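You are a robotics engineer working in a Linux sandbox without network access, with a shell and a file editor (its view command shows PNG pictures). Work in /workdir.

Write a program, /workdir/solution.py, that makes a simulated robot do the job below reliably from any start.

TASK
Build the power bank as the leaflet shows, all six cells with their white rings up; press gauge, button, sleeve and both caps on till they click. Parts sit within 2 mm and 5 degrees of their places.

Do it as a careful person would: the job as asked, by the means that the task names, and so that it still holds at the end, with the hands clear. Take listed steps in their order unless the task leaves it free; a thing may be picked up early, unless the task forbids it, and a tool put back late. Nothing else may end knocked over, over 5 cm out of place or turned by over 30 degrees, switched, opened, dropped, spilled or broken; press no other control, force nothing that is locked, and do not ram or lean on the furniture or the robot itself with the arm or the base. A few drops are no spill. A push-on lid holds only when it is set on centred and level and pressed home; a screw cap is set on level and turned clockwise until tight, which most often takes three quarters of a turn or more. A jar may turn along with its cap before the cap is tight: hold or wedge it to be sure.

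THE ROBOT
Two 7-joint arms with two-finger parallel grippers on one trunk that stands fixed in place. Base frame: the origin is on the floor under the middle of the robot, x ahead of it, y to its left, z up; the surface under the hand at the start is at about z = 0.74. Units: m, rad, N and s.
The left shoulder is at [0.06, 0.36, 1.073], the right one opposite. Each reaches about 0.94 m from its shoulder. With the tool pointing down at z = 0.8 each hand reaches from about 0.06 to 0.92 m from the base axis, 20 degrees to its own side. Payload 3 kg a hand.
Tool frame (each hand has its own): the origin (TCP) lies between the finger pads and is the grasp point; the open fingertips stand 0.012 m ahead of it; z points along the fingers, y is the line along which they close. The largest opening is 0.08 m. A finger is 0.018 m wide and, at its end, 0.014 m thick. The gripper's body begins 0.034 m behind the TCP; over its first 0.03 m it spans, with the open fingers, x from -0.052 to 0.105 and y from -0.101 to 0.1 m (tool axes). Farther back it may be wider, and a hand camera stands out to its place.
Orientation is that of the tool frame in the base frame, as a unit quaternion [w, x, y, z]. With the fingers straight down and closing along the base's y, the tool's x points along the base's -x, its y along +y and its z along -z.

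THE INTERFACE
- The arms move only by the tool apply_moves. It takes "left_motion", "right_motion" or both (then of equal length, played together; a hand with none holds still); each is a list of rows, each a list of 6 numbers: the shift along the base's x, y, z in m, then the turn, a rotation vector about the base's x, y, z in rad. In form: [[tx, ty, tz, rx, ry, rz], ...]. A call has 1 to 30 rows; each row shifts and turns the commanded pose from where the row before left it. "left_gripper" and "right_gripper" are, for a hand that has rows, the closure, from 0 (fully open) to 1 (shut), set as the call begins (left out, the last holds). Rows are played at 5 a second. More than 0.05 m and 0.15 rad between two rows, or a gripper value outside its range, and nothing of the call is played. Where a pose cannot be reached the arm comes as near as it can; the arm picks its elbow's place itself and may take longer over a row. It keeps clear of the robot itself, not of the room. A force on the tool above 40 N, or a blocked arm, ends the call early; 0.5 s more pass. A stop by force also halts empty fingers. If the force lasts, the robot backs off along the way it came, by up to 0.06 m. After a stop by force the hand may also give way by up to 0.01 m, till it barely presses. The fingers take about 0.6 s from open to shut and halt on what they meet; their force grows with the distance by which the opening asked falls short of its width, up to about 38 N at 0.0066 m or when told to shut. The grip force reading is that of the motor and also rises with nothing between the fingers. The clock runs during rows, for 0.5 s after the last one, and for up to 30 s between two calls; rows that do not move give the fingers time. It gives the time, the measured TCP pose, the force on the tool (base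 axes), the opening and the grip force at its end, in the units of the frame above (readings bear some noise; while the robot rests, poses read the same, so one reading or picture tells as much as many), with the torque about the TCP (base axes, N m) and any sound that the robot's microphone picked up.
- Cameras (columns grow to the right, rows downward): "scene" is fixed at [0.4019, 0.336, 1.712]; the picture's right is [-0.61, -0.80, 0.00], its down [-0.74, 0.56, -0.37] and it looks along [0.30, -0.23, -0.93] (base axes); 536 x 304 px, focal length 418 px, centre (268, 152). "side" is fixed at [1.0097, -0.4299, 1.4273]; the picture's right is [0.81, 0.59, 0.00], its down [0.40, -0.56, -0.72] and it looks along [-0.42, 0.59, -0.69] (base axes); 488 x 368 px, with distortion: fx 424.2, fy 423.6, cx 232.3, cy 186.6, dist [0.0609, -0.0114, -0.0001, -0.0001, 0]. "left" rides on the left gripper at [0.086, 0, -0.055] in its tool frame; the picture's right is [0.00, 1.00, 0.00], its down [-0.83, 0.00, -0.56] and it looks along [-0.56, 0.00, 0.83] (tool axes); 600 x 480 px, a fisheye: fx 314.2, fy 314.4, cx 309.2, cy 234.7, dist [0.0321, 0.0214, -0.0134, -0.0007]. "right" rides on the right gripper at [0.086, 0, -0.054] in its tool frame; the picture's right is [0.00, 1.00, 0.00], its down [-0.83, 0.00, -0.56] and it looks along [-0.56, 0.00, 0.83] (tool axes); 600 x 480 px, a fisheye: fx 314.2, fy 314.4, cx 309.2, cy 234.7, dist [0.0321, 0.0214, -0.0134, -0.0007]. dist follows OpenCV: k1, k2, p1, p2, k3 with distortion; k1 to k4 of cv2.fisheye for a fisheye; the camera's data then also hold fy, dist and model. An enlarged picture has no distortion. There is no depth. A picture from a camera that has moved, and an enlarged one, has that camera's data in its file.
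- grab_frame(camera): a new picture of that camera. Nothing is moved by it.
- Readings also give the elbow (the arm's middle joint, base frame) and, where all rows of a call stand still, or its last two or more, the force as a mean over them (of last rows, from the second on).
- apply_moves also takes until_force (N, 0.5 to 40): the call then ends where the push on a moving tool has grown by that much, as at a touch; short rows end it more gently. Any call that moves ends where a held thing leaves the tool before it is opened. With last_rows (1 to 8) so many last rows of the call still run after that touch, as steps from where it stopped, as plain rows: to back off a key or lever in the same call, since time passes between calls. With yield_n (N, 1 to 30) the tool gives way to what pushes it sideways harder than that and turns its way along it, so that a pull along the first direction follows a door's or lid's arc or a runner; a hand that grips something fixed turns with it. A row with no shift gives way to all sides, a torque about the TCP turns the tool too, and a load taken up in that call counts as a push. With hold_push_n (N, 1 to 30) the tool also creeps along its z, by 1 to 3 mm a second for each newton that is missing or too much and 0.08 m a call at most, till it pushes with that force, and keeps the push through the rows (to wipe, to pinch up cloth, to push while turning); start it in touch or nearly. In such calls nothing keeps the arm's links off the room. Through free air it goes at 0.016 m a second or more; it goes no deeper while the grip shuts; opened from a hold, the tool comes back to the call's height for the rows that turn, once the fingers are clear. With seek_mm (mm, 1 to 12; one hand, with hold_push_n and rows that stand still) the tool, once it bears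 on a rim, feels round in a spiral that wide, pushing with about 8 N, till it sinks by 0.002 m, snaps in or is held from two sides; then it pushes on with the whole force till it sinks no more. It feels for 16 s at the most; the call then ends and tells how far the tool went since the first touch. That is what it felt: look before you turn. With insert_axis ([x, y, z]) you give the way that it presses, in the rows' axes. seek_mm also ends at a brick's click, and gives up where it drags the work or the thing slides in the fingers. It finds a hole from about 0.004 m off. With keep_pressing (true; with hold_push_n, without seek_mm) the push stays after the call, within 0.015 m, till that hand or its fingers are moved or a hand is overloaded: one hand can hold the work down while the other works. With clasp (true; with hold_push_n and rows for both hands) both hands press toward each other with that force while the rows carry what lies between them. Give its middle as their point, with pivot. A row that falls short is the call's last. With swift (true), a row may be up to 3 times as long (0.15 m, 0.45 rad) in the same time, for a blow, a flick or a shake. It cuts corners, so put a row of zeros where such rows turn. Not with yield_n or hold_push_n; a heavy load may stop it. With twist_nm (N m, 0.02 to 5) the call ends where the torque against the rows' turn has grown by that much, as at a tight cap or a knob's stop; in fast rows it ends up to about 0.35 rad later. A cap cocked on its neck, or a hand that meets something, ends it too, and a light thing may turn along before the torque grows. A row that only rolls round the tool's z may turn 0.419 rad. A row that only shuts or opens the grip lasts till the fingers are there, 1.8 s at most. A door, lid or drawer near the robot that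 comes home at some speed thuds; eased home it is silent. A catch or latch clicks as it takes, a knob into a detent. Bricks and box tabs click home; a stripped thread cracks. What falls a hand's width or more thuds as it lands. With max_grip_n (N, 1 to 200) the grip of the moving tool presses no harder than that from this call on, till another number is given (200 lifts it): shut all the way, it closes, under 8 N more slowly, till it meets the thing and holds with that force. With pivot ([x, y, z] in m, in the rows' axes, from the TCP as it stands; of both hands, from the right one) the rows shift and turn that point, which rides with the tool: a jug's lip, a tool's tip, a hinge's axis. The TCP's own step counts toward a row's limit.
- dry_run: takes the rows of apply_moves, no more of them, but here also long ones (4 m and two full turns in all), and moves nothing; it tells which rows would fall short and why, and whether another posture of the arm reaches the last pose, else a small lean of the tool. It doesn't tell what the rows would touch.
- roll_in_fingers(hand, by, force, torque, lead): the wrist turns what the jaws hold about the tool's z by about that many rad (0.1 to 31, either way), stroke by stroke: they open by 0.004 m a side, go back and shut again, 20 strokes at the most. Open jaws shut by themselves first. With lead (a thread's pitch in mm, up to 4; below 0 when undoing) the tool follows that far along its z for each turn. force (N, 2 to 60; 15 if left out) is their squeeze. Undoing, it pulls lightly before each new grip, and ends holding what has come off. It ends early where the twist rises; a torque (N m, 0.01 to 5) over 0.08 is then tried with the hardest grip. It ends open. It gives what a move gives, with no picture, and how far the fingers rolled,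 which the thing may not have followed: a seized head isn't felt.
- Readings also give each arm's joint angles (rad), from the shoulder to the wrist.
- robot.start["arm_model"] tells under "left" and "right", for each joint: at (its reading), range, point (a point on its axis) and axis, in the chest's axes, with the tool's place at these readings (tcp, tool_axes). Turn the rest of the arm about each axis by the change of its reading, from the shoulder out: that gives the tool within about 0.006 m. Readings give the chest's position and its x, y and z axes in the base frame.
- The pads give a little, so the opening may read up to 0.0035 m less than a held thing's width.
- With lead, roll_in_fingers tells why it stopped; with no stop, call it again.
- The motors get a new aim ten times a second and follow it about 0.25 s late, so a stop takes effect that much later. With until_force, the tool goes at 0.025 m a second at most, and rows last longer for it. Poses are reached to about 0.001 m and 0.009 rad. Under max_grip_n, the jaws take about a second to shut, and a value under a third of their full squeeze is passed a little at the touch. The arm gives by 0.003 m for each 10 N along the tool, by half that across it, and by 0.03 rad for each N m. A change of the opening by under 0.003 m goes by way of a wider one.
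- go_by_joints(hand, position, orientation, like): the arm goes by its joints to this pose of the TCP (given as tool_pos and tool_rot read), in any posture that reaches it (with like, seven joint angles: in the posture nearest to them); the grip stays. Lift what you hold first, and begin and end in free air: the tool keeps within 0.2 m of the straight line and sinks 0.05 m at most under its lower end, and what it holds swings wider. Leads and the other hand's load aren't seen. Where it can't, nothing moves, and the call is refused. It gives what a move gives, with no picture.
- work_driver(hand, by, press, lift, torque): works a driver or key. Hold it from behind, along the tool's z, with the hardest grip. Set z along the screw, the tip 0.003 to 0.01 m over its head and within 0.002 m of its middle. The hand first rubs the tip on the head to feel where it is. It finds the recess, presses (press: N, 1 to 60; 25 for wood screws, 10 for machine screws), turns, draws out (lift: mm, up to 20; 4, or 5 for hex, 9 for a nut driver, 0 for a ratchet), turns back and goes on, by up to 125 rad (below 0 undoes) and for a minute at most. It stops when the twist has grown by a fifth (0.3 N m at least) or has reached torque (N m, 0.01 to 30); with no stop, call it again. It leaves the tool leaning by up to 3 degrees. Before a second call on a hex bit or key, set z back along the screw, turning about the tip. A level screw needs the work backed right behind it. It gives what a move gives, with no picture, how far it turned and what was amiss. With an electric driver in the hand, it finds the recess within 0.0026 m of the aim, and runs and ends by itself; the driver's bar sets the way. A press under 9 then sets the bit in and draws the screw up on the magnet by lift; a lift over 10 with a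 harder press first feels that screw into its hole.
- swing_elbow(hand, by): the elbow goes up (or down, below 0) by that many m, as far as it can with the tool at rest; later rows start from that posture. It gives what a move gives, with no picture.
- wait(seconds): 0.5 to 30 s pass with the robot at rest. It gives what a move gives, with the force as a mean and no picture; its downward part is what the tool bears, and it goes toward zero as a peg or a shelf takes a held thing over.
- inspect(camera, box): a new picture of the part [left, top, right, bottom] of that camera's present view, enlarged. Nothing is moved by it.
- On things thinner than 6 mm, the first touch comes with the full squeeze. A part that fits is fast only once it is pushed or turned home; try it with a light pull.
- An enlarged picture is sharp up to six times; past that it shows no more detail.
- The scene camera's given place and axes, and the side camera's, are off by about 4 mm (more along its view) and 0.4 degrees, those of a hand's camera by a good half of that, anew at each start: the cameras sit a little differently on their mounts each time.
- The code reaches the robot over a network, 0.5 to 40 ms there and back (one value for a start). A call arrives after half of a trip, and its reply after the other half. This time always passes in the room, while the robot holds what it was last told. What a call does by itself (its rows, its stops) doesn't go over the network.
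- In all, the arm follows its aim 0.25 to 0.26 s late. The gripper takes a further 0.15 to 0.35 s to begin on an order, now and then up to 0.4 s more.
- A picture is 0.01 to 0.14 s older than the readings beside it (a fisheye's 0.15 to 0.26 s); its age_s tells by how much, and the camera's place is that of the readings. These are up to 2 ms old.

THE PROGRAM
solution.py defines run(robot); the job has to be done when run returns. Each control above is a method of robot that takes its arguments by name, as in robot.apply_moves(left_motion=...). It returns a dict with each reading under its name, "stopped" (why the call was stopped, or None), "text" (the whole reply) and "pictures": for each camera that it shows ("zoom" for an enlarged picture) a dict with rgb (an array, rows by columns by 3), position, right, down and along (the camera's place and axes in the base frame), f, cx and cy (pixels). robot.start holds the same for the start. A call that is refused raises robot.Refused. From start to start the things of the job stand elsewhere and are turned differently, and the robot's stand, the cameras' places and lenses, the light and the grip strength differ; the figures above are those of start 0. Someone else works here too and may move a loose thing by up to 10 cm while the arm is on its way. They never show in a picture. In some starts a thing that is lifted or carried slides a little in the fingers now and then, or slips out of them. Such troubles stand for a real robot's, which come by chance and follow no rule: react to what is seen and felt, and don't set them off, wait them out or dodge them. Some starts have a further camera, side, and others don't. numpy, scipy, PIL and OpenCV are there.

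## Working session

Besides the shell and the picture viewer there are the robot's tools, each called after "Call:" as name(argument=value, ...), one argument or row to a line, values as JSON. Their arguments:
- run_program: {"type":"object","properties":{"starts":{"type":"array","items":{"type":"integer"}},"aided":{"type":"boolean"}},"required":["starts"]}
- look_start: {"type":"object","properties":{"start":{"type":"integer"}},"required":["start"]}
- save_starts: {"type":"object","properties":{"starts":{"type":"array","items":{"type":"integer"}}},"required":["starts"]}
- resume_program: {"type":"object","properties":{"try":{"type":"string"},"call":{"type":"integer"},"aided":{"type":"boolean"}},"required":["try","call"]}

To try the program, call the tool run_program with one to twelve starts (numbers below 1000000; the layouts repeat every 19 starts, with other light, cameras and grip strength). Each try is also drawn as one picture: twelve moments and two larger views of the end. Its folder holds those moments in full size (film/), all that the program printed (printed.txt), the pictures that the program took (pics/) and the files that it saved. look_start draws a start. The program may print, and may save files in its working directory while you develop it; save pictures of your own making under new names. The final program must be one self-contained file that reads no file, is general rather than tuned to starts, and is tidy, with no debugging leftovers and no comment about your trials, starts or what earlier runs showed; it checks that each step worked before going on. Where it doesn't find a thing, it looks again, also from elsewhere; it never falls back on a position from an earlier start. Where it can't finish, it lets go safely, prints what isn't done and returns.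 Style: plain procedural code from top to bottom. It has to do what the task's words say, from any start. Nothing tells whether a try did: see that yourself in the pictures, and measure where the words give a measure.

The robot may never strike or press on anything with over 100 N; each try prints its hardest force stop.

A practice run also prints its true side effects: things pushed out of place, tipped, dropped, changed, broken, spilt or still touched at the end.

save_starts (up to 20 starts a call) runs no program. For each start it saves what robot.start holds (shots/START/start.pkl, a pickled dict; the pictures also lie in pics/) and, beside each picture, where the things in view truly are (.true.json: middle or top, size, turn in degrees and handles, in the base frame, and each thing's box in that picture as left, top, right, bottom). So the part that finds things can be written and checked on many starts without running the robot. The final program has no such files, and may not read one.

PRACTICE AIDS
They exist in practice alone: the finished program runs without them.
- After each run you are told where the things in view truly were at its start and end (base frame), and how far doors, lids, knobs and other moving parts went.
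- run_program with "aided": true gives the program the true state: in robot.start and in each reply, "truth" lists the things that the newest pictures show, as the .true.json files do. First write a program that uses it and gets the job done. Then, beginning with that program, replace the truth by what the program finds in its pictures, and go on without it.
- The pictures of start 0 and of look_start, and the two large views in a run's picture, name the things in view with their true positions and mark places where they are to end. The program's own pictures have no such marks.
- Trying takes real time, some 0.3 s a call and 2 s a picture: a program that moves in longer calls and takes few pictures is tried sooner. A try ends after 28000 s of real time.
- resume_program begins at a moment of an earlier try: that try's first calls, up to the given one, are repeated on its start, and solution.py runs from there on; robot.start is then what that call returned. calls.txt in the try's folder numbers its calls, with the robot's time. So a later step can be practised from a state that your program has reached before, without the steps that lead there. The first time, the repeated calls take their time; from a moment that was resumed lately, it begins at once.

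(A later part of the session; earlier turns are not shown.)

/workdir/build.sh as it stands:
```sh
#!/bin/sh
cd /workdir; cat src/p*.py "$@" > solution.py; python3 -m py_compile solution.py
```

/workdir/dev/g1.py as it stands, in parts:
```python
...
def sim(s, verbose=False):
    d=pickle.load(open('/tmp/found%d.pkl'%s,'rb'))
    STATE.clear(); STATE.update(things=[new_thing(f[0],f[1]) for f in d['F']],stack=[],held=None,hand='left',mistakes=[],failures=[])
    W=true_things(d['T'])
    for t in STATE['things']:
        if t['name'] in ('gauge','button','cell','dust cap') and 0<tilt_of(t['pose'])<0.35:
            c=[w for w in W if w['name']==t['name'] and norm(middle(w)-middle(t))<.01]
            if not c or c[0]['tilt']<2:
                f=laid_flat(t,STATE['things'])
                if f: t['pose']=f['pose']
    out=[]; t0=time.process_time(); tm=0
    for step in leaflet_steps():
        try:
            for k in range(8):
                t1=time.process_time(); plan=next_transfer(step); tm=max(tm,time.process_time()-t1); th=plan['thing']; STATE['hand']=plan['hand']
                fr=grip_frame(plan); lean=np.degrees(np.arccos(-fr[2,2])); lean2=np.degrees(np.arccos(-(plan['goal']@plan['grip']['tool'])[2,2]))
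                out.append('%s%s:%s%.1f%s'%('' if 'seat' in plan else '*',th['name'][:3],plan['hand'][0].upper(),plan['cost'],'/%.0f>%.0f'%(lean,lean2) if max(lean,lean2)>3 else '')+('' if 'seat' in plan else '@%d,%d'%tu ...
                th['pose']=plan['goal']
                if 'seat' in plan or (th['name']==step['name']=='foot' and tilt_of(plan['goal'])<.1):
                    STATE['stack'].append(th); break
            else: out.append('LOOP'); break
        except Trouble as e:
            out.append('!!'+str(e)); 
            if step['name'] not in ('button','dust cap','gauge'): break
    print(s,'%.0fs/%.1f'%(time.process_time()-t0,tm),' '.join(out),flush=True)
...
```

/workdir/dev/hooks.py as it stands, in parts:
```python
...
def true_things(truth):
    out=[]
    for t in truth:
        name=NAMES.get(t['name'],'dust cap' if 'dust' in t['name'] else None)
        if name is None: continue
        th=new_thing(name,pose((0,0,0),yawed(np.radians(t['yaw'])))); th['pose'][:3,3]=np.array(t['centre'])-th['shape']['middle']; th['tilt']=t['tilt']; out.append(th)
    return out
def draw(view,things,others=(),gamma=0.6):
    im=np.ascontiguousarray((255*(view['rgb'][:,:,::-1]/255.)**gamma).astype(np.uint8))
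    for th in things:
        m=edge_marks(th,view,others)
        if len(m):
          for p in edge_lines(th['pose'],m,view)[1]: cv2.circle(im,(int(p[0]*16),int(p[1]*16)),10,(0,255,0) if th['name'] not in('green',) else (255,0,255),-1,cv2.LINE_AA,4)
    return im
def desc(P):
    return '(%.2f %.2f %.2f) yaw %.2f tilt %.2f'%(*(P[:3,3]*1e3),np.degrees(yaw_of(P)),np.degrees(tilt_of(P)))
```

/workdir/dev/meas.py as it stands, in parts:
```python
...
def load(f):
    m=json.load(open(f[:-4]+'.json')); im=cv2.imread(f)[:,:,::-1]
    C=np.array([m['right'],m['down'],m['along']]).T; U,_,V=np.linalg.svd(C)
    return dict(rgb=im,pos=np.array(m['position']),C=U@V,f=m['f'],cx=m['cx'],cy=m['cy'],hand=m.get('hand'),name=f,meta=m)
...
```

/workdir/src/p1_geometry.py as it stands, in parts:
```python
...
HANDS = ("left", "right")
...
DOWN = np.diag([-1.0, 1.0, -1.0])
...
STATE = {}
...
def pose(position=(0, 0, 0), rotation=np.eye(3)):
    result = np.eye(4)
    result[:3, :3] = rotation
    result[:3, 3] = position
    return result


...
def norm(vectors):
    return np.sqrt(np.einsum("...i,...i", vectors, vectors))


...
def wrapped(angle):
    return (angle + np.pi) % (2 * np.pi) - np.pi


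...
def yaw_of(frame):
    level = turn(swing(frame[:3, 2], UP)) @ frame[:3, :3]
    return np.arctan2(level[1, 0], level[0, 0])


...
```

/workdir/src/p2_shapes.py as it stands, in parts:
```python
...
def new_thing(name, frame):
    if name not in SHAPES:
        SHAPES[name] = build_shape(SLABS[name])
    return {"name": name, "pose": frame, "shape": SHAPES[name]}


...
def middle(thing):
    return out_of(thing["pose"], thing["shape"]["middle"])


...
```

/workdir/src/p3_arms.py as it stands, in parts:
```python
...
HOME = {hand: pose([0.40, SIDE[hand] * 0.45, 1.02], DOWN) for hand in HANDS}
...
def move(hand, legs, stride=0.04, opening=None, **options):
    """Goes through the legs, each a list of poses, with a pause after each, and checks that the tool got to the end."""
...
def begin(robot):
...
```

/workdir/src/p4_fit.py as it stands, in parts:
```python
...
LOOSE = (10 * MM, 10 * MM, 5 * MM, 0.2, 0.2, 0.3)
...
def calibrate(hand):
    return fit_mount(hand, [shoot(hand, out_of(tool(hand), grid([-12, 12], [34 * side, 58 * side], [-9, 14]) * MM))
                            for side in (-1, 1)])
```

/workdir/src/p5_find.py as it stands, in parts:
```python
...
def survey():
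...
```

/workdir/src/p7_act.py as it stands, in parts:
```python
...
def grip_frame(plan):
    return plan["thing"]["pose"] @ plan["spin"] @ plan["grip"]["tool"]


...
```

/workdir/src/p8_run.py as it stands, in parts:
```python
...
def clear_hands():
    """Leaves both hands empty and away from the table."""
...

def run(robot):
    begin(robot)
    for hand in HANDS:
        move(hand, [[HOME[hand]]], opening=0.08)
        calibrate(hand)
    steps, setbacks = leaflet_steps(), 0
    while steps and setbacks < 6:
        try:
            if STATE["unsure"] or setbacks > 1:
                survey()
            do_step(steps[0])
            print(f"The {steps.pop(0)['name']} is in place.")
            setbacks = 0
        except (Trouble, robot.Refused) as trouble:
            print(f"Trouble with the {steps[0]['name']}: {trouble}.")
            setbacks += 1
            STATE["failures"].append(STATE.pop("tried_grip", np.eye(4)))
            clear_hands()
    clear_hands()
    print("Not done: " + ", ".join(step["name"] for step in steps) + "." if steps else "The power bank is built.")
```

```bash
cd /workdir; sed -i 's/np.arccos(-fr\[2,2\])/np.arccos(min(1,-fr[2,2]))/; s/np.arccos(-(plan\[.goal.\]@plan\[.grip.\]\[.tool.\])\[2,2\])/np.arccos(min(1,-(plan["goal"]@plan["grip"]["tool"])[2,2]))/' dev/g1.py; (python3 dev/g1.py 4 5 6 7 8 9 10 > /tmp/a.txt 2>&1 &  python3 dev/g1.py 11 12 13 14 15 16 17 18 > /tmp/b.txt 2>&1; wait); cat /tmp/a.txt /tmp/b.txt
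```

```text
4 10s/2.1 *foo:L1.1/11>11@719,0 gre:L0.5 gre:L0.0 cel:L-0.0 cel:L-0.0 cel:L-0.2 cel:L0.2 cel:L-0.0 *cel:L3.0/45>45@594,122 cel:L0.3 red:L1.0 !!there is no way to take the yellow
5 26s/9.0 *cel:L0.1@617,-98 *foo:L4.6/45>45@633,147 *cel:L0.3@699,3 *gre:L4.8@696,-90 gre:R3.0 gre:L1.0 cel:L-0.1 cel:L-0.1 cel:L-0.2 cel:L-0.2 cel:L-0.1 cel:L0.5 *red:L2.3/0>11@617,-98 red:L0.9 *blu:L1.0/11>11@617,-98 yel:R1.4 blu:R-0.1 *gau:L2.7/23>22@617,-98 gau:L-0.2 but:L0.3 sle:R0.3/6>0 top:R0.8 dus:R-0.1
6 32s/4.1 *foo:L1.0@651,-102 gre:L0.5 *gre:L2.0/11>11@726,41 gre:L1.0 cel:L-0.2 cel:L0.0 cel:L-0.2 cel:L0.0 cel:L-0.1 *cel:L2.4/45>45@603,113 cel:R0.1 red:L0.3 *dus:R2.7/34>34@608,183 *but:L2.0/11>11@647,185 *sle:R2.6/19>23@729,150 *sle:L1.7@729,150 *sle:L1.5@729,150 *sle:L1.5@729,150 *sle:L1.5@729,150 *sle:L1.5@729,150 LOOP
7 7s/1.5 *foo:L1.2@705,-14 *gre:L3.5@635,-99 gre:L0.5 gre:L-0.0 cel:L-0.0 cel:L-0.2 cel:L-0.1 cel:L0.2 cel:L-0.2 *cel:L1.0/23>22@615,-93 cel:L-0.1 red:L-0.1 !!there is no way to take the yellow
8 11s/4.0 *foo:L1.1@611,-105 gre:L1.5 *cel:L0.2@696,5 *gre:L3.8/11>11@779,59 gre:L0.4 cel:L-0.2 cel:L-0.2 cel:L-0.2 cel:L-0.2 cel:L-0.1 cel:L-0.2 red:L0.1 yel:L-0.1 blu:L-0.1 *gau:R0.3@600,116 gau:R-0.1 but:L0.0 sle:R0.1 *top:L1.9@713,8 top:L0.1 dus:L-0.1
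9 13s/3.3 *foo:L2.9@785,167 *cel:L0.3@599,3 gre:L1.1 gre:L1.1 cel:L-0.1 cel:L-0.0 cel:L-0.2 cel:L0.2 cel:L-0.1 cel:L0.3 *red:L2.8/20>23@630,182 red:L-0.1 yel:L0.4 blu:L-0.2/7>0 *sle:R0.9@651,-102 *gau:R3.4/45>45@689,47 gau:L1.1 but:L0.2 sle:L-0.0 *top:L1.5/11>11@726,0 top:L0.1 dus:L-0.1
10 7s/1.9 *foo:L0.6@635,-53 gre:L0.3 gre:L2.2 cel:L-0.2 cel:L-0.2 cel:L-0.2 cel:L-0.2 cel:L-0.1 !!there is no way to take the cell
11 15s/4.1 *foo:L1.6@695,144 *gre:L4.6@779,131 gre:L1.5 gre:L0.9/7>0 cel:L-0.1 cel:L-0.1 cel:L-0.2 cel:L-0.2 cel:L-0.2 cel:L-0.2 red:L0.3 yel:L1.9 blu:L1.8/5>0 *gau:R0.4@606,-108 gau:L0.0 *but:R1.9/11>11@606,-108 but:L0.0 *sle:R0.8/11>11@702,-12 sle:L0.1 top:L0.5 dus:L-0.1
12 29s/6.3 *foo:L1.3/11>11@740,36 *cel:L0.1@617,-96 gre:L1.7 gre:L0.2 cel:L0.0 cel:L-0.1 cel:L-0.2 cel:L0.3 cel:L0.4 *cel:L0.5/22>22@617,-96 cel:L0.2 *red:L0.9/7>0@617,-96 red:L-0.1 *sle:L0.7@651,-102 yel:L-0.1 *sle:L0.8@608,116 blu:L0.1 *gau:R0.8/11>11@617,-96 gau:L0.1 but:L2.0 sle:L-0.1 top:R0.8 !!there is no way to take the dust cap
13 23s/4.2 *foo:L2.4/11>11@747,-27 *cel:L0.3@600,-71 gre:L2.1 *gre:R3.0/22>23@609,146 gre:R1.3 cel:R0.2 cel:R0.4 *cel:L0.4@603,111 cel:R0.7 cel:L0.3 *cel:L0.3/11>11@603,111 cel:R1.6 !!there is no way to take the cell
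14 9s/1.8 *foo:L1.0@654,-45 gre:L0.9 gre:L0.9/4>0 cel:L-0.2 cel:L-0.2 cel:L-0.2 cel:L0.0 cel:L0.3 cel:L0.4 *red:L2.2/1>11@603,161 red:L0.9 yel:L0.3 *blu:R3.3/26>23@629,186 blu:L0.0 *gau:L0.8/16>0@612,170 gau:L-0.1 !!the button was not found *sle:L1.4/11>11@726,62 sle:L-0.2 top:R1.0/5>0 *dus:R3.2/34>34@599,101 dus:R-0.2
15 16s/3.5 *blu:L1.0/12>0@617,-98 *foo:L1.3/11>11@633,140 gre:L1.0 gre:L-0.1 cel:L-0.1 cel:L-0.1 cel:L-0.2 cel:L-0.2 *cel:L1.3/22>22@599,-5 cel:L-0.2 !!there is no way to take the cell
16 23s/2.4 *foo:L1.6/11>11@708,-71 gre:L1.6 gre:L0.5 cel:L0.4 cel:L0.4 *cel:L0.4@597,3 cel:R0.0 cel:L0.1 *cel:L0.6/11>11@615,-96 cel:R0.1 *cel:L2.1/22>23@599,-124 *cel:L0.9@599,-124 *cel:L0.9@599,-124 *cel:L0.9@599,-124 *cel:L0.9@599,-124 *cel:L0.9@599,-124 *cel:L0.9@599,-124 *cel:L0.9@599,-124 LOOP
17 6s/1.4 *foo:L3.4/23>22@705,14 *gre:L3.4@711,93 gre:L1.3 *gre:L2.9/34>34@747,102 gre:L-0.1 cel:L-0.1 cel:L-0.1 cel:L-0.2 cel:L-0.1 cel:L-0.2 cel:L0.0 red:L0.3/8>0 *blu:L2.3@626,284 yel:L-0.2 blu:L-0.1 gau:L1.1 but:L-0.1 sle:L-0.1 top:R1.5 dus:R1.8
18 7s/2.2 *foo:L1.8@752,135 gre:L0.3 gre:L-0.1 cel:L-0.1 cel:L-0.1 cel:L-0.2 cel:L-0.2 cel:L-0.1 cel:L-0.0 red:L0.3 yel:L-0.2 blu:L-0.1 gau:L0.5 *but:L1.9/34>34@617,-93 but:L-0.2 *sle:R1.0/7>0@651,-108 sle:L0.1 top:L1.4 dus:L-0.2
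```

```bash
cd /workdir; ls runs/017_start12 | head -30; head -20 runs/017_start12/calls.txt | cut -c1-200; sed -n 1,40p dev/x1.py; python3 - <<'EOF'
import pickle
d=pickle.load(open('/workdir/runs/018_start19/survey.pkl','rb'))
print(d['truth'][0])
EOF
```

```text
00_dust.pkl
00_dust.png
01_dust.pkl
01_dust.png
02_dust.pkl
02_dust.png
03_pick.pkl
03_pick.png
04_held.pkl
04_held.png
05_above.pkl
05_above.png
06_hover.pkl
06_hover.png
07_in.pkl
07_in.png
calls.txt
film
film.png
log.txt
pics
printed.txt
raw.txt
solution.py
1 2.5 s apply_moves
2 2.5 s inspect
3 2.5 s inspect
4 5.9 s apply_moves
5 5.9 s inspect
6 6.0 s inspect
7 9.7 s apply_moves
8 9.7 s inspect
9 12.3 s apply_moves
10 12.3 s inspect
11 14.2 s apply_moves
12 14.3 s inspect
13 17.9 s apply_moves
14 18.0 s inspect
15 19.8 s apply_moves
16 19.9 s inspect
17 21.5 s apply_moves
18 22.4 s apply_moves
19 23.3 s apply_moves
20 24.2 s apply_moves

LOG=[]
def log(*a):
    with open('log.txt','a') as f: print(*a,file=f)
def save(tag,view,things=(),others=()):
    n=len(LOG); LOG.append(tag)
    cv2.imwrite('%02d_%s.png'%(n,tag),draw(view,things,others)[:,:,::1])
    pickle.dump(dict(view={k:v for k,v in view.items() if k!='pyramid'},mount=STATE['mount'],given=STATE['given_mount'],poses=[(t['name'],t['pose']) for t in things]),open('%02d_%s.pkl'%(n,tag),'wb'))
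def snap(h,th,grow=6*MM):
    c=corners(th); return shoot(h,c+grow*unit(c-middle(th)))
def above(h,th,T,d=0.17,off=0.22):
    R=T[:3,:3]; return pose(middle(th)+d*R@[np.sin(off),0,-np.cos(off)]-R@STATE['mount'][h][:3,3],R)
def state(h,tag=''):
    r=STATE['reply']; log(tag,desc(tool(h)@pose((0,0,0),DOWN)),'F',reading(h,'contact_force'),'T',reading(h,'torque'),'gap',r[h+'_finger_gap'],r[h+'_finger_force'],'t',r['time'],'stop',r['stopped'],'|',[l for l in r['text'].split('\n') if not l.startswith(('left_','right_','time','chest','truth','left joints','right joints'))])
def settle(h,goal,tol=(.25,.25,.3),ytol=0.006,n=16):
    for k in range(n):
        now=tool(h); e=goal[:3,3]-now[:3,3]; w=rotvec(goal[:3,:3]@now[:3,:3].T)
        if (np.abs(e)<np.array(tol)*MM).all() and abs(w[2])<ytol: break
        send(h,[np.r_[e,w]*0.6,STILL])
    log('settle',k,e*1e3,w*1e3)
def grip_pose(x,y,tip,yaw):
    return pose([x*MM,y*MM,(tip+12)*MM],yawed(yaw)@DOWN)
def nearest_yaw(P,G,sym,want):
    c=[P@pose((0,0,0),yawed(k*2*np.pi/sym))@G for k in range(sym)]
    return min(c,key=lambda T:abs(wrapped(yaw_of(T@pose((0,0,0),DOWN))-want)))
def two_views(h,th,T,hover,others=(),held=None,g=None,d=0.17,opening=None,rad=(5,3,1.5,.7),slack=[3*MM,3*MM,.05*MM,.002,.002,.05]):
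    A=above(h,th,T,d); move(h,[shifted(tool(h),[0,0,max(0,A[2,3]-tool(h)[2,3])]),A],rest=2,opening=opening); va=snap(h,th,8*MM)
    sa=refine(th,[va],rad,others,slack=slack,tries=100); Pa=th['pose']
    return va,sa
def pick(h,th,G,width,want=-0.3,sym=2,force=None,others=(),lift=.11,hover=.012,d=.19):
    T=nearest_yaw(th['pose'],G,sym,want); va,sa=two_views(h,th,T,hover,others,opening=min(.08,width+12*MM),d=d); Pa=th['pose']
    T=nearest_yaw(th['pose'],G,sym,want); T2=shifted(T,[0,0,hover]); move(h,[shifted(T,[0,0,tool(h)[2,3]-T[2,3]]),T2],rest=2); vb=snap(h,th)
    sc=refine(th,[va,vb],(3,2,1,.5,.3),others,slack=[2*MM,2*MM,.2*MM,.003,.003,.03]); b=dict(th); sb=refine(b,[vb],(.7,.3),others)
    log('pick',th['name'],'%.2f %.2f %.2f'%(sa,sc,sb),desc(Pa),'|',desc(th['pose']),'|',desc(b['pose'])); save('pick',vb,[th],others)
    T=nearest_yaw(th['pose'],G,sym,want); move(h,[shifted(T,[0,0,.001])],stride=.006)
    settle(h,T,(.7,.7,.3),0.01); state(h,'before grip')
    send(h,[STILL]*6,opening=0,max_grip_n=force or 200); state(h,'gripped'); grip=inverse(tool(h))@th['pose']
    move(h,[shifted(T,[0,0,.02])],stride=.01,rest=2)
    grip[1,3]=0; th['pose']=tool(h)@grip
    v=snap(h,th); sc=refine(th,[v],(2,1,.5,.3),slack=[1*MM,.5*MM,.5*MM,.02,.03,.03],axes=tool(h)[:3,:3]); save('held',v,[th])
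{'name': 'case foot', 'centre': [0.766, 0.156, 0.745], 'size': [0.052, 0.073, 0.01], 'yaw': -105.0, 'tilt': 0, 'foot_top_z': [0.74, 0.75]}
```

```bash
cd /workdir; python3 - <<'EOF'
import re
s=open('src/p8_run.py').read()
old=s[s.index('def run(robot):'):]
new='''def build(steps):
    """Does the steps in their order, each again after a setback, and gives those that are left."""
    setbacks = 0
    while steps and setbacks < 6:
        try:
            if STATE["unsure"] or setbacks > 1:
                survey()
            do_step(steps[0])
            print(f"The {steps.pop(0)['name']} is in place.")
            setbacks = 0
        except (Trouble, STATE["robot"].Refused) as trouble:
            print(f"Trouble with the {steps[0]['name']}: {trouble}.")
            setbacks += 1
            STATE["failures"].append(STATE.pop("tried_grip", np.eye(4)))
            clear_hands()
    return steps


def run(robot):
    begin(robot)
    for hand in HANDS:
        move(hand, [[HOME[hand]]], opening=0.08)
        calibrate(hand)
    steps = build(leaflet_steps())
    clear_hands()
    print("Not done: " + ", ".join(step["name"] for step in steps) + "." if steps else "The power bank is built.")
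'''
open('src/p8_run.py','w').write(s.replace(old,new))
EOF
cat > dev/trace.py <<'EOF'


import sys, os, traceback
TR = dict(n=0, truth=[], views=[], depth=0, quiet=0, pics=0, t=0.0, t0=time.time(), lim=99)
def log(*a):
    with open('log.txt', 'a') as f: print('%4d %6.1f' % (TR['n'], TR['t']), '  ' * TR['depth'] + ' '.join(str(x) for x in a), file=f)
def caller():
    f = sys._getframe(2); names = []
    while f and len(names) < 4:
        n = f.f_code.co_name
        if n not in ('f', 'w', 'send', 'play', '<listcomp>', 'run', 'run0', 'build', '<module>', 'do_step') and f.f_globals is globals(): names.append(n)
        f = f.f_back
    return '<'.join(names)
class Spy:
    def __init__(s, r): s.r = r; s.start = r.start; s.Refused = r.Refused
    def __getattr__(s, n):
        def f(**k):
            try: r = getattr(s.r, n)(**k)
            except s.Refused as e:
                log('REFUSED', n, str(e)[:200]); raise
            TR['n'] += 1; TR['t'] = r.get('time', TR['t'])
            if r.get('truth'): TR['truth'] = r['truth']
            if n != 'inspect':
                h = k.get('hand') or ('left' if 'left_motion' in k else 'right'); w, x, y, z = r[h + '_tool_rot']
                T = pose(r[h + '_tool_pos'], Rotation.from_quat([x, y, z, w]).as_matrix()) @ pose(rotation=DOWN)
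                extra = [l for l in r['text'].split('\n') if not l.startswith(('left_', 'right_', 'time', 'chest', 'truth', 'left joints', 'right joints')) and l.strip()]
                with open('moves.txt', 'a') as o:
                    print('%4d %6.1f' % (TR['n'], TR['t']), h[0], caller(), len(k.get(h + '_motion', [])), desc(T), 'F', np.array(r[h + '_contact_force']), 'gap %.1f/%.0f' % (r[h + '_finger_gap'] * 1e3, r[h + '_finger_force']), ' | '.join(extra)[:160], file=o)
                for l in extra:
                    if 'heard' in l: log('##', l)
            return r
        return f
def near_truth(th):
    c = [w for w in true_things(TR['truth']) if w['name'] == th['name']]
    if not c: return ''
    w = min(c, key=lambda w: norm(middle(w) - middle(th)))
    return 'err %s yaw %.1f T%d' % (np.round((middle(th) - middle(w)) * 1e3, 1), np.degrees(wrapped(2 * (yaw_of(th['pose']) - yaw_of(w['pose']))) / 2), w['tilt'])
def dump_views(tag, things):
    for v in TR['views']:
        TR['pics'] += 1; name = 'v/%04d_%s' % (v['call'], tag.replace(' ', ''))
        cv2.imwrite(name + '.jpg', draw(v, v.get('drawn', things), ()) if 'img' not in v else v['img'], [cv2.IMWRITE_JPEG_QUALITY, 85])
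        if KEEP: pickle.dump(dict(view={k: x for k, x in v.items() if k in ('rgb', 'f', 'centre', 'hand', 'gap', 'tool')}, mount=STATE['mount'], given=STATE['given_mount'], white=STATE['white'], poses=[(t['name'], t['pose']) for t in STATE['things']], before=v['before'], truth=v['truth']), open(name + '.pkl', 'wb'))
    TR['views'] = []
KEEP = True
def wrap(name, after=None, quiet=False):
    g = globals()[name]
    def w(*a, **k):
        TR['quiet'] += quiet; TR['depth'] += 1; c0 = time.process_time(); r = None
        try:
            r = g(*a, **k); return r
        except Trouble as e:
            log('TROUBLE in', name, e); raise
        finally:
            TR['quiet'] -= quiet; TR['depth'] -= 1
            try:
                if after: after(r, time.process_time() - c0, *a, **k)
            except Exception: log(traceback.format_exc())
    globals()[name] = w
def a_shoot(r, dt, *a):
    if r is None: return
    r['call'] = TR['n']
    if not TR['quiet'] or TR.get('survey'):
        r['before'] = [(t['name'], t['pose']) for t in STATE['things']]; r['truth'] = TR['truth']; (TR['survey'] if TR['quiet'] else TR['views']).append(r)
def a_refine(r, dt, group, views, radii, others=(), slack=LOOSE, *a, **k):
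    if TR['quiet'] or r is None: return
    nm = [n for n in ('LOOSE', 'NEAR', 'LEVEL', 'STEADY', 'ASKEW', 'IN_GRIP', 'SLID') if n in globals() and globals()[n] is slack]
    log('refine', '+'.join(t['name'] for t in group)[:30], [v.get('call') for v in views], nm[0] if nm else '', 's=%.2f n=%.0f' % (r, group[0].get('marks', 0)), desc(group[0]['pose']))
    if group[0]['name'] != 'fingers':
        for v in views:
            v.setdefault('last', {}).update({t['name'] + (str(np.round(t['pose'][:2, 3] * 50)) if t['name'] == 'cell' else ''): dict(t) for t in group})
def a_plan(r, dt, step):
    if r: log('PLAN', step['name'], ':', r['thing']['name'], r['hand'], 'seat' if 'seat' in r else 'stage', 'cost %.1f' % r['cost'], 'from', desc(r['thing']['pose']), 'to', desc(r['goal']), 'w %.0f' % (r['grip']['width'] * 1e3), 'm', r['margin'], 'tool', desc(grip_frame(r) @ pose(rotation=DOWN)), '%.1fs' % dt)
def flush(tag, things):
    for v in TR['views']: v['drawn'] = things
    dump_views(tag, things)
def a_thing(tag):
    def f(r, dt, *a):
        plan = [x for x in a if isinstance(x, dict) and 'thing' in x][0]; th = plan['thing']
        log(tag.upper(), th['name'], desc(th['pose']), near_truth(th), 'flat' if th.get('flat') else '', '' if r is None or tag == 'aim' else r, '%.1fs' % dt)
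        for v in TR['views']: v['drawn'] = list(v.get('last', {}).values())
        dump_views(tag + '_' + th['name'], [])
    return f
def a_grip(r, dt, *a, **k):
    h = STATE['held']
    if h: log('grip', desc(h['grip'] @ pose(rotation=DOWN)))
def a_survey(r, dt):
    log('SURVEY %.0fs' % dt, len(STATE['things']))
    for t in STATE['things']: log('   ', t['name'], desc(t['pose']), '%.2f' % t.get('score', 0))
    pickle.dump(dict(V=[{k: x for k, x in v.items() if k in ('rgb', 'f', 'centre', 'hand', 'gap', 'tool')} for v in TR['survey'][1:]], mount=STATE['mount'], given=STATE['given_mount'], truth=[t for v in TR['survey'][1:] for t in v['truth']], stack=[(t['name'], t['pose']) for t in STATE['stack']]), open('survey%d.pkl' % TR['n'], 'wb')) if KEEP and STATE['surveys'] > 1 else 0
    TR['survey'] = [0]
TR['survey'] = [0]
wrap('shoot', a_shoot); wrap('refine', a_refine); wrap('next_transfer', a_plan, True); wrap('survey', a_survey, True); wrap('check_grip', a_grip)
wrap('choose_pose', lambda r, dt, th, *a: log('choose', th['name'], desc(th['pose'])) if not TR['quiet'] else 0, True)
for _n in ('examine', 'take', 'aim', 'sits_right', 'insert'): wrap(_n, a_thing(_n))
for _n in ('feel_in', 'press_home', 'square_up', 'let_go', 'set_down', 'clear_hands'):
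    wrap(_n, lambda r, dt, *a, _n=_n: log(_n, 'done', r if r is not None else ''))
def light(x):
    if isinstance(x, dict):
        for k in ('pyramid', 'flat', 'last', 'drawn'):
            if 'rgb' in x: x.pop(k, 0)
    return x
do_step0 = do_step
def do_step(step):
    if step.get('no', 0) >= TR['lim']: raise KeyboardInterrupt
    for t in STATE['things']:
        for v in t.get('views', []): light(v)
    S = {k: v for k, v in STATE.items() if k not in ('robot', 'reply', 'tried')}
    shapes = [(t, t.pop('shape')) for t in {id(t): t for t in STATE['things'] + STATE['stack']}.values()]
    try: pickle.dump((S, step['no']), open('state%d.pkl' % TR['n'], 'wb'))
    finally:
        for t, s in shapes: t['shape'] = s
    log('==== STEP', step['no'], step['name'], 'real %.0f' % (time.time() - TR['t0']))
    return do_step0(step)
steps0 = leaflet_steps
def leaflet_steps(): return [dict(s, no=i) for i, s in enumerate(steps0())]
def print(*a, **k):
    import builtins
    if 'file' in k: return builtins.print(*a, **k)
    log('>>', *a)
    if 'in place' not in str(a[0]): builtins.print(*a)
run0 = run
RESUME = None
def run(robot):
    os.makedirs('v', exist_ok=True); robot = Spy(robot)
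    try:
        if RESUME:
            S, no = pickle.load(open('/workdir/runs/%s/state%d.pkl' % RESUME, 'rb')); STATE.update(S, robot=robot, reply=robot.start); TR['n'] = RESUME[1]
            for t in STATE['things'] + STATE['stack']: t['shape'] = new_thing(t['name'], None)['shape']
            if 'left_tool_pos' not in robot.start: STATE['reply'] = robot.wait(seconds=0.5)
            left = build(leaflet_steps()[no:]); clear_hands(); print('left', len(left))
        else: run0(robot)
    except KeyboardInterrupt: print('limit')
    except Exception:
        log(traceback.format_exc()); raise
    finally: log('END real %.0f' % (time.time() - TR['t0']))
EOF
echo "TR['lim']=4" > dev/opt.py; ./build.sh dev/hooks.py dev/trace.py dev/opt.py
```

```text
(no output)
```

Call:
run_program(
  starts=[18,3,8],
  aided=true,
)

```text
start 18: the program ran to its end; ended at 242 s after 162 calls; force stops 0; side effects: none; picture: runs/019_start18/film.png
truly, at the start (base frame, m): case foot middle [0.773, 0.153, 0.745], turned -111.0 degrees; green contact board middle [0.785, 0.255, 0.755], turned -90.0 degrees; grey cell spacer middle [0.743, 0.33, 0.751], turned -24.0 degrees; red cell spacer middle [0.826, 0.44, 0.753], turned -108.0 degrees; round cell middle [0.562, 0.258, 0.772], turned 128.0 degrees; round cell middle [0.62, 0.133, 0.772], turned -61.0 degrees; round cell middle [0.716, 0.483, 0.772], turned -161.0 degrees; round cell middle [0.635, 0.222, 0.777], turned -122.0 degrees; round cell middle [0.643, 0.263, 0.777], turned -5.0 degrees; round cell middle [0.703, 0.43, 0.777], turned 36.0 degrees; yellow contact board middle [0.647, 0.039, 0.755], turned -93.0 degrees; blue power board middle [0.624, -0.093, 0.751], turned 136.0 degrees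; charge gauge middle [0.555, 0.016, 0.745], turned -175.0 degrees; orange button middle [0.686, 0.138, 0.745], turned -93.0 degrees; case sleeve middle [0.75, -0.162, 0.785], turned -179.0 degrees; top cap middle [0.736, 0.002, 0.749], turned -129.0 degrees
truly, at the end (base frame, m): case foot middle [0.755, 0.134, 0.745], turned -119.0 degrees; green contact board middle [0.754, 0.135, 0.745], turned 61.0 degrees; grey cell spacer middle [0.755, 0.134, 0.751], turned -119.0 degrees; red cell spacer middle [0.826, 0.44, 0.753], turned -108.0 degrees; round cell middle [0.75, 0.125, 0.779], turned -162.0 degrees; round cell middle [0.62, 0.133, 0.772], turned -61.0 degrees; round cell middle [0.716, 0.483, 0.772], turned -161.0 degrees; round cell middle [0.635, 0.222, 0.777], turned -122.0 degrees; round cell middle [0.643, 0.263, 0.777], turned -5.0 degrees; round cell middle [0.703, 0.43, 0.777], turned 36.0 degrees; yellow contact board middle [0.647, 0.039, 0.755], turned -93.0 degrees; blue power board middle [0.624, -0.093, 0.751], turned 136.0 degrees; charge gauge middle [0.555, 0.016, 0.745], turned -175.0 degrees; orange button middle [0.686, 0.138, 0.745], turned -93.0 degrees; case sleeve middle [0.75, -0.162, 0.785], turned -179.0 degrees; top cap middle [0.736, 0.002, 0.749], turned -129.0 degrees
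limit

start 3: the program ran to its end; ended at 212 s after 130 calls; force stops 0; side effects: none; picture: runs/019_start3/film.png
truly, at the start (base frame, m): case foot middle [0.797, 0.149, 0.745], turned -100.0 degrees; green contact board middle [0.785, 0.255, 0.755], turned -90.0 degrees; grey cell spacer middle [0.762, 0.465, 0.749], turned -174.0 degrees; red cell spacer middle [0.585, 0.481, 0.751], turned -146.0 degrees; round cell middle [0.684, 0.154, 0.772], turned -135.0 degrees; round cell middle [0.557, 0.239, 0.772], turned 45.0 degrees; round cell middle [0.883, 0.452, 0.772], turned -125.0 degrees; round cell middle [0.606, 0.198, 0.772], turned -43.0 degrees; round cell middle [0.553, 0.34, 0.772], turned -92.0 degrees; round cell middle [0.707, 0.495, 0.772], turned -25.0 degrees; yellow contact board middle [0.635, 0.045, 0.755], turned -90.0 degrees; blue power board middle [0.788, -0.124, 0.76], turned 125.0 degrees; charge gauge middle [0.724, -0.155, 0.748], turned 47.0 degrees; orange button middle [0.55, -0.044, 0.745], turned 123.0 degrees; case sleeve middle [0.612, 0.128, 0.78], turned 176.0 degrees; top cap middle [0.62, -0.111, 0.749], turned 125.0 degrees
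truly, at the end (base frame, m): case foot middle [0.739, 0.0, 0.75], turned -91.0 degrees; green contact board middle [0.739, -0.001, 0.75], turned -91.0 degrees; grey cell spacer middle [0.74, -0.001, 0.756], turned 89.0 degrees; red cell spacer middle [0.585, 0.481, 0.751], turned -146.0 degrees; round cell middle [0.74, 0.01, 0.784], turned 154.0 degrees; round cell middle [0.557, 0.239, 0.772], turned 45.0 degrees; round cell middle [0.883, 0.452, 0.772], turned -125.0 degrees; round cell middle [0.606, 0.198, 0.772], turned -43.0 degrees; round cell middle [0.553, 0.34, 0.772], turned -92.0 degrees; round cell middle [0.707, 0.495, 0.772], turned -25.0 degrees; yellow contact board middle [0.635, 0.045, 0.755], turned -90.0 degrees; blue power board middle [0.789, -0.124, 0.76], turned 125.0 degrees; charge gauge middle [0.724, -0.155, 0.748], turned 47.0 degrees; orange button middle [0.55, -0.044, 0.745], turned 123.0 degrees; case sleeve middle [0.612, 0.128, 0.78], turned 176.0 degrees; top cap middle [0.62, -0.111, 0.749], turned 125.0 degrees
limit

start 8: the program ran to its end; ended at 329 s after 193 calls; force stops 0; side effects: none; picture: runs/019_start8/film.png
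truly, at the start (base frame, m): case foot middle [0.806, 0.15, 0.745], turned 109.0 degrees; green contact board middle [0.785, 0.255, 0.755], turned -90.0 degrees; grey cell spacer middle [0.737, 0.323, 0.751], turned -85.0 degrees; red cell spacer middle [0.79, 0.519, 0.748], turned 9.0 degrees; round cell middle [0.669, 0.435, 0.777], turned 19.0 degrees; round cell middle [0.721, 0.228, 0.777], turned 61.0 degrees; round cell middle [0.787, 0.399, 0.777], turned -69.0 degrees; round cell middle [0.696, 0.189, 0.772], turned -97.0 degrees; round cell middle [0.627, 0.51, 0.772], turned 19.0 degrees; round cell middle [0.574, 0.14, 0.772], turned -155.0 degrees; yellow contact board middle [0.622, 0.04, 0.755], turned -88.0 degrees; blue power board middle [0.64, 0.143, 0.746], turned -167.0 degrees; charge gauge middle [0.594, -0.213, 0.745], turned -62.0 degrees; orange button middle [0.584, 0.181, 0.745], turned 123.0 degrees; case sleeve middle [0.751, -0.214, 0.78], turned 75.0 degrees; top cap middle [0.701, -0.086, 0.749], turned -35.0 degrees
truly, at the end (base frame, m): case foot middle [0.711, 0.013, 0.75], turned 59.0 degrees; green contact board middle [0.711, 0.013, 0.75], turned 60.0 degrees; grey cell spacer middle [0.712, 0.013, 0.756], turned -121.0 degrees; red cell spacer middle [0.79, 0.519, 0.748], turned 9.0 degrees; round cell middle [0.669, 0.435, 0.777], turned 19.0 degrees; round cell middle [0.721, 0.228, 0.777], turned 61.0 degrees; round cell middle [0.612, -0.105, 0.777], turned -102.0 degrees; round cell middle [0.696, 0.189, 0.772], turned -97.0 degrees; round cell middle [0.707, 0.004, 0.784], turned 69.0 degrees; round cell middle [0.574, 0.14, 0.772], turned -155.0 degrees; yellow contact board middle [0.622, 0.04, 0.755],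 turned -88.0 degrees; blue power board middle [0.64, 0.143, 0.746], turned -167.0 degrees; charge gauge middle [0.594, -0.213, 0.745], turned -62.0 degrees; orange button middle [0.584, 0.181, 0.745], turned 123.0 degrees; case sleeve middle [0.751, -0.214, 0.78], turned 75.0 degrees; top cap middle [0.701, -0.086, 0.749], turned -35.0 degrees
limit
```

```bash
cd /workdir; cut -c1-220 runs/019_start18/log.txt
```

```text
   3    1.6 refine fingers [2, 3]  s=0.83 n=200 (0.22 1.86 -2.73) yaw 0.26 tilt 0.08
   6    4.8 refine fingers [5, 6]  s=0.95 n=200 (0.70 -0.80 0.89) yaw 0.15 tilt 0.14
  50   50.9 SURVEY 36s 20
  50   50.9     cell tray (710.45 329.94 739.99) yaw 0.10 tilt 0.01 0.47
  50   50.9     board tray (719.87 -39.41 739.99) yaw -2.56 tilt 0.01 0.27
  50   50.9     leaflet (955.67 149.43 868.58) yaw -89.95 tilt 58.98 0.55
  50   50.9     sleeve (750.96 -157.05 744.80) yaw 0.62 tilt 7.52 0.74
  50   50.9     cell (619.91 133.05 738.77) yaw 13.85 tilt 0.26 1.12
  50   50.9     cell (643.68 263.00 744.97) yaw 7.91 tilt 0.01 1.09
  50   50.9     cell (716.40 482.69 739.99) yaw 6.47 tilt 0.01 1.04
  50   50.9     cell (635.71 221.82 744.96) yaw 0.96 tilt 0.02 1.01
  50   50.9     cell (703.79 430.29 745.00) yaw -3.62 tilt 0.00 0.99
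  50   50.9     cell (562.07 257.51 738.92) yaw 4.88 tilt 0.15 0.98
  50   50.9     red (826.54 440.65 745.01) yaw 72.19 tilt 0.00 1.15
  50   50.9     blue (624.59 -93.08 744.91) yaw 136.27 tilt 0.82 0.52
  50   50.9     yellow (647.76 38.94 751.78) yaw 87.53 tilt 0.65 1.38
  50   50.9     green (786.14 255.23 752.69) yaw 90.14 tilt 0.53 1.26
  50   50.9     button (686.81 138.60 739.79) yaw 12.15 tilt 0.00 1.16
  50   50.9     grey (743.98 330.41 743.40) yaw 155.92 tilt 0.44 0.65
  50   50.9     foot (774.12 153.18 740.00) yaw 68.64 tilt 0.00 0.59
  50   50.9     top cap (736.74 1.91 743.36) yaw -128.87 tilt 1.65 0.54
  50   50.9     gauge (555.69 17.13 739.76) yaw -175.10 tilt 9.14 0.49
  50   50.9     dust cap (582.36 62.90 748.61) yaw -114.48 tilt 117.62 0.51
  50   50.9 ==== STEP 0 foot real 169
  50   50.9 PLAN foot : foot left stage cost 1.8 from (774.12 153.18 740.00) yaw 68.64 tilt 0.00 to (753.75 135.75 740.00) yaw 60.00 tilt 0.00 w 48 m 0.006 tool (774.12 153.18 756.50) yaw -21.36 tilt 0.00 2.8s
  53   87.4   refine foot [53] NEAR s=0.57 n=408 (776.58 154.66 737.92) yaw 69.95 tilt 6.20
  53   87.4   refine foot [53] LEVEL s=0.60 n=391 (774.93 152.48 740.00) yaw 69.56 tilt 0.00
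  53   87.4 EXAMINE foot (774.93 152.48 740.00) yaw 69.56 tilt 0.00 err [ 1.9 -0.5 -0. ] yaw 0.6 T0 flat  0.3s
  53   87.4 PLAN foot : foot left stage cost 1.9 from (774.93 152.48 740.00) yaw 69.56 tilt 0.00 to (753.75 135.75 740.00) yaw 60.00 tilt 0.00 w 48 m 0.006 tool (774.93 152.48 756.50) yaw -20.44 tilt 0.00 2.8s
  55   92.8   refine foot [53, 55] NEAR s=0.70 n=778 (773.59 152.94 739.62) yaw 69.55 tilt 0.20
  55   92.8   refine foot [53, 55] LEVEL s=0.63 n=782 (773.53 152.96 739.98) yaw 69.56 tilt 0.00
  55   92.8   refine foot [55] STEADY s=0.71 n=388 (773.24 152.98 739.92) yaw 69.50 tilt 0.02
  63  103.0 TAKE foot (772.17 152.66 750.72) yaw 69.49 tilt 0.06 err [ 0.2 -0.3 -0.3] yaw 0.5 T0 flat  0.4s
  65  104.8     refine foot [65] IN_GRIP s=0.46 n=306 (754.85 136.44 758.38) yaw 60.12 tilt 0.63
  65  104.8     refine foot [65] SLID s=0.45 n=306 (754.86 136.43 758.39) yaw 60.14 tilt 0.67
  65  104.8   grip (-0.13 0.02 16.11) yaw -89.82 tilt 0.67
  69  112.6   let_go done 
  69  112.6 set_down done 
  72  115.8   refine foot [72] NEAR s=0.79 n=390 (753.08 135.48 739.47) yaw 60.25 tilt 0.19
  72  115.8   refine foot [72] LEVEL s=0.79 n=394 (753.07 135.55 739.99) yaw 60.28 tilt 0.00
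  72  115.8 EXAMINE foot (753.07 135.55 739.99) yaw 60.28 tilt 0.00 err [ 0.1  0.5 -0. ] yaw 0.3 T0 flat  0.2s
  72  115.8 >> The foot is in place.
  72  115.8 ==== STEP 1 green real 239
  72  115.8 PLAN green : green left seat cost 1.0 from (786.14 255.23 752.69) yaw 90.14 tilt 0.53 to (753.07 135.55 742.99) yaw -119.72 tilt 0.00 w 65 m 0.006 tool (786.06 255.15 764.39) yaw -89.86 tilt 0.53 0.1s
  74  118.7   refine green [74] NEAR s=0.97 n=311 (785.35 255.74 752.83) yaw 90.19 tilt 0.55
  74  118.7   refine green [74] LEVEL s=0.76 n=311 (785.35 255.92 753.98) yaw 90.22 tilt 0.01
  76  121.8   refine green [74, 76] LOOSE s=0.72 n=632 (785.36 255.63 753.07) yaw 90.20 tilt 0.01
  76  121.8   refine green [74, 76] LEVEL s=0.59 n=632 (785.30 255.78 753.99) yaw 90.24 tilt 0.00
  76  121.8 EXAMINE green (785.36 255.63 753.07) yaw 90.20 tilt 0.01 err [ 0.4  0.6 -1. ] yaw 0.2 T0   0.6s
  76  121.8 PLAN green : green left seat cost 1.0 from (785.36 255.63 753.07) yaw 90.20 tilt 0.01 to (753.07 135.55 742.99) yaw -119.72 tilt 0.00 w 65 m 0.006 tool (785.36 255.62 764.77) yaw -89.80 tilt 0.01 0.1s
  78  125.6   refine green [74, 76, 78] NEAR s=0.64 n=943 (785.45 255.27 753.13) yaw 90.18 tilt 0.34
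  78  125.6   refine green [74, 76, 78] LEVEL s=0.47 n=944 (785.35 255.84 753.98) yaw 90.32 tilt 0.01
  78  125.6   refine green [78] STEADY s=0.79 n=312 (785.51 255.14 753.09) yaw 90.18 tilt 0.34
  87  136.8 TAKE green (786.08 255.85 764.19) yaw 90.40 tilt 0.34 err [ 0.1 -0.2 -0.9] yaw 0.4 T0   0.4s
  89  142.0       refine green [89] IN_GRIP s=0.61 n=290 (775.00 176.00 865.70) yaw -120.20 tilt 0.54
  89  142.0       refine green [89] SLID s=0.62 n=289 (774.98 175.95 865.74) yaw -120.19 tilt 0.51
  89  142.0     grip (-0.35 -0.03 11.25) yaw -179.78 tilt 0.48
  90  142.0     refine foot [90] LEVEL s=0.50 n=419 (755.07 136.55 739.99) yaw 59.87 tilt 0.01
  93  145.8       refine green [93] IN_GRIP s=0.61 n=289 (756.38 135.29 757.19) yaw -120.15 tilt 0.26
  93  145.8       refine green [93] SLID s=0.61 n=289 (756.34 135.23 757.25) yaw -120.18 tilt 0.31
  93  145.8     grip (-0.30 -0.04 11.17) yaw -179.82 tilt 0.21
  93  145.8     refine foot [93] STEADY s=0.48 n=178 (753.85 134.64 739.98) yaw 60.28 tilt 0.02
  93  145.8   AIM green (756.38 135.29 757.19) yaw -120.15 tilt 0.26 err [ 1.4 -0.7  0.1] yaw -0.1 T0   0.7s
 110  164.1   let_go done 
 113  166.5     refine foot+green [111, 113]  s=0.50 n=1255 (754.27 135.11 739.98) yaw 59.87 tilt 0.03
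 113  166.5     refine green [111, 113] STEADY s=0.59 n=525 (754.20 135.43 743.16) yaw -119.94 tilt 0.06
 113  166.5     refine green [111, 113] ASKEW s=0.67 n=522 (754.20 135.15 743.59) yaw -120.00 tilt 0.33
 113  166.5   SITS_RIGHT green (754.20 135.43 743.16) yaw -119.94 tilt 0.06 err [ 1.2 -0.6 -0.9] yaw 0.1 T0  True 0.6s
 113  166.5 INSERT green (754.20 135.43 743.16) yaw -119.94 tilt 0.06 err [ 1.2 -0.6 -0.9] yaw 0.1 T0   1.5s
 113  166.5 >> The green is in place.
 113  166.5 ==== STEP 2 grey real 314
 113  166.5 PLAN grey : grey left seat cost -0.1 from (743.98 330.41 743.40) yaw 155.92 tilt 0.44 to (754.28 135.11 744.88) yaw 59.87 tilt 0.03 w 44 m 0.006 tool (744.06 330.29 761.90) yaw 65.92 tilt 0.44 0.1s
 115  169.8   refine grey [115] NEAR s=0.75 n=544 (744.05 329.21 744.95) yaw 155.80 tilt 0.25
 115  169.8   refine grey [115] LEVEL s=0.74 n=553 (744.01 329.20 745.00) yaw 155.82 tilt 0.00
 115  169.8 EXAMINE grey (744.01 329.20 745.00) yaw 155.82 tilt 0.00 err [ 1.  -0.8 -0.2] yaw -0.2 T0 flat  0.3s
 115  169.8 PLAN grey : grey left seat cost -0.1 from (744.01 329.20 745.00) yaw 155.82 tilt 0.00 to (754.28 135.11 744.88) yaw 59.87 tilt 0.03 w 44 m 0.006 tool (744.01 329.20 763.50) yaw 65.82 tilt 0.00 0.1s
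 117  172.4   refine grey [115, 117] NEAR s=0.56 n=1088 (743.91 329.21 745.28) yaw 155.83 tilt 0.06
 117  172.4   refine grey [115, 117] LEVEL s=0.53 n=1008 (743.95 329.30 745.02) yaw 155.79 tilt 0.00
 117  172.4   refine grey [117] STEADY s=0.75 n=454 (743.75 329.55 745.06) yaw 155.85 tilt 0.05
 123  181.1 TAKE grey (744.48 329.72 757.16) yaw 155.92 tilt 0.13 err [ 0.5 -0.3 -1. ] yaw -0.1 T0 flat  0.4s
 126  186.3       refine grey [126] IN_GRIP s=0.69 n=421 (796.50 111.77 861.33) yaw 59.91 tilt 0.25
 126  186.3       refine grey [126] SLID s=0.69 n=422 (796.47 111.79 861.36) yaw 59.91 tilt 0.27
 126  186.3     grip (-0.06 -0.04 16.95) yaw -90.24 tilt 0.21
 127  186.3     refine foot+green [127] LEVEL s=0.81 n=652 (753.22 135.57 739.98) yaw 59.98 tilt 0.03
 130  190.2       refine grey [130] IN_GRIP s=0.66 n=422 (753.28 134.94 757.40) yaw 59.92 tilt 0.22
 130  190.2       refine grey [130] SLID s=0.66 n=422 (753.27 134.94 757.41) yaw 59.92 tilt 0.22
 130  190.2     grip (-0.05 -0.04 16.94) yaw -90.23 tilt 0.23
 130  190.2     refine foot [130] STEADY s=0.40 n=139 (753.16 135.72 739.96) yaw 60.04 tilt 0.04
 130  190.2   AIM grey (753.28 134.94 757.40) yaw 59.92 tilt 0.22 err [ 0.3 -0.1  0.2] yaw -0.1 T0 flat  0.8s
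 136  202.6   feel_in done 
 139  207.3   let_go done 
 142  209.8     refine foot+green+grey [140, 142]  s=0.54 n=1733 (754.18 134.93 739.97) yaw 60.41 tilt 0.04
 142  209.8     refine grey [140, 142] STEADY s=0.44 n=1077 (754.17 134.93 745.00) yaw 60.48 tilt 0.04
 142  209.8     refine grey [140, 142] ASKEW s=0.53 n=1059 (754.07 134.96 745.42) yaw 60.52 tilt 0.12
 142  209.8   SITS_RIGHT grey (754.17 134.93 745.00) yaw 60.48 tilt 0.04 err [ 0.2 -0.1 -0.2] yaw 0.5 T0 flat True 0.9s
 142  209.8 INSERT grey (754.17 134.93 745.00) yaw 60.48 tilt 0.04 err [ 0.2 -0.1 -0.2] yaw 0.5 T0 flat  2.0s
 142  209.8 >> The grey is in place.
 142  209.8 ==== STEP 3 cell real 413
 142  209.8 PLAN cell : cell left seat cost -0.1 from (562.07 257.51 738.92) yaw 4.88 tilt 0.15 to (748.99 125.80 746.60) yaw -119.52 tilt 0.04 w 18 m 0.006 tool (562.22 257.53 799.92) yaw -10.12 tilt 0.15 0.6s
 144  214.3   refine cell [144] NEAR s=0.97 n=182 (561.96 258.22 739.77) yaw 4.23 tilt 0.09
 144  214.3   refine cell [144] LEVEL s=0.96 n=182 (561.94 258.17 740.00) yaw 6.27 tilt 0.02
 144  214.3 EXAMINE cell (561.94 258.17 740.00) yaw 6.27 tilt 0.02 err [-0.1  0.2  0.4] yaw 58.3 T0 flat  0.2s
 144  214.3 PLAN cell : cell left seat cost -0.1 from (561.94 258.17 740.00) yaw 6.27 tilt 0.02 to (748.99 125.80 746.60) yaw -119.52 tilt 0.04 w 18 m 0.006 tool (561.94 258.15 801.00) yaw -8.73 tilt 0.02 0.5s
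 146  217.1   refine cell [144, 146] NEAR s=0.73 n=361 (562.32 257.83 740.53) yaw 6.26 tilt 0.47
 146  217.1   refine cell [144, 146] LEVEL s=0.65 n=362 (562.43 257.80 740.00) yaw 6.28 tilt 0.01
 146  217.1   refine cell [146] STEADY s=0.90 n=179 (562.45 257.77 740.01) yaw 6.28 tilt 0.05
 149  223.1 TAKE cell (562.30 257.65 751.41) yaw 171.40 tilt 0.12 err [ 0.3 -0.3 -0.1] yaw 43.4 T0 flat  0.3s
 151  227.5       refine cell [151] IN_GRIP s=0.60 n=137 (775.88 174.89 816.11) yaw -119.84 tilt 0.23
 151  227.5       refine cell [151] SLID s=0.61 n=137 (775.89 174.89 816.12) yaw -119.83 tilt 0.22
 151  227.5     grip (0.62 0.37 60.98) yaw -180.00 tilt 0.36
 152  227.5     refine foot+green+grey [152] LEVEL s=0.66 n=1011 (754.63 134.47 739.98) yaw 60.33 tilt 0.04
 155  231.2       refine cell [155] IN_GRIP s=0.59 n=137 (749.67 123.67 763.75) yaw -119.35 tilt 0.23
 155  231.2       refine cell [155] SLID s=0.58 n=137 (749.67 123.67 763.75) yaw -119.35 tilt 0.24
 155  231.2     grip (0.64 0.31 60.97) yaw -180.00 tilt 0.32
 155  231.2     refine grey [155] STEADY s=0.57 n=395 (754.62 134.44 745.16) yaw 60.47 tilt 0.07
 155  231.2   AIM cell (749.67 123.67 763.75) yaw -119.35 tilt 0.23 err [ 0.7 -0.2  0.2] yaw 42.6 T0 flat  0.7s
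 157  236.5   feel_in done 
 159  239.9   let_go done 
 162  242.1     refine foot+green+grey+cell [160, 162]  s=0.49 n=1850 (756.12 134.05 740.14) yaw 61.01 tilt 0.07
 162  242.1     refine cell [160, 162] STEADY s=0.69 n=331 (751.31 124.97 746.65) yaw -118.93 tilt 0.04
 162  242.1     refine cell [160, 162] ASKEW s=0.73 n=331 (750.84 124.38 746.40) yaw -118.92 tilt 0.76
 162  242.1   SITS_RIGHT cell (751.31 124.97 746.65) yaw -118.93 tilt 0.04 err [ 1.3 -0.   0.1] yaw 43.1 T0 flat True 0.7s
 162  242.1 INSERT cell (751.31 124.97 746.65) yaw -118.93 tilt 0.04 err [ 1.3 -0.   0.1] yaw 43.1 T0 flat  1.7s
 162  242.1 >> The cell is in place.
 162  242.1 >> limit
 162  242.1 END real 481
```

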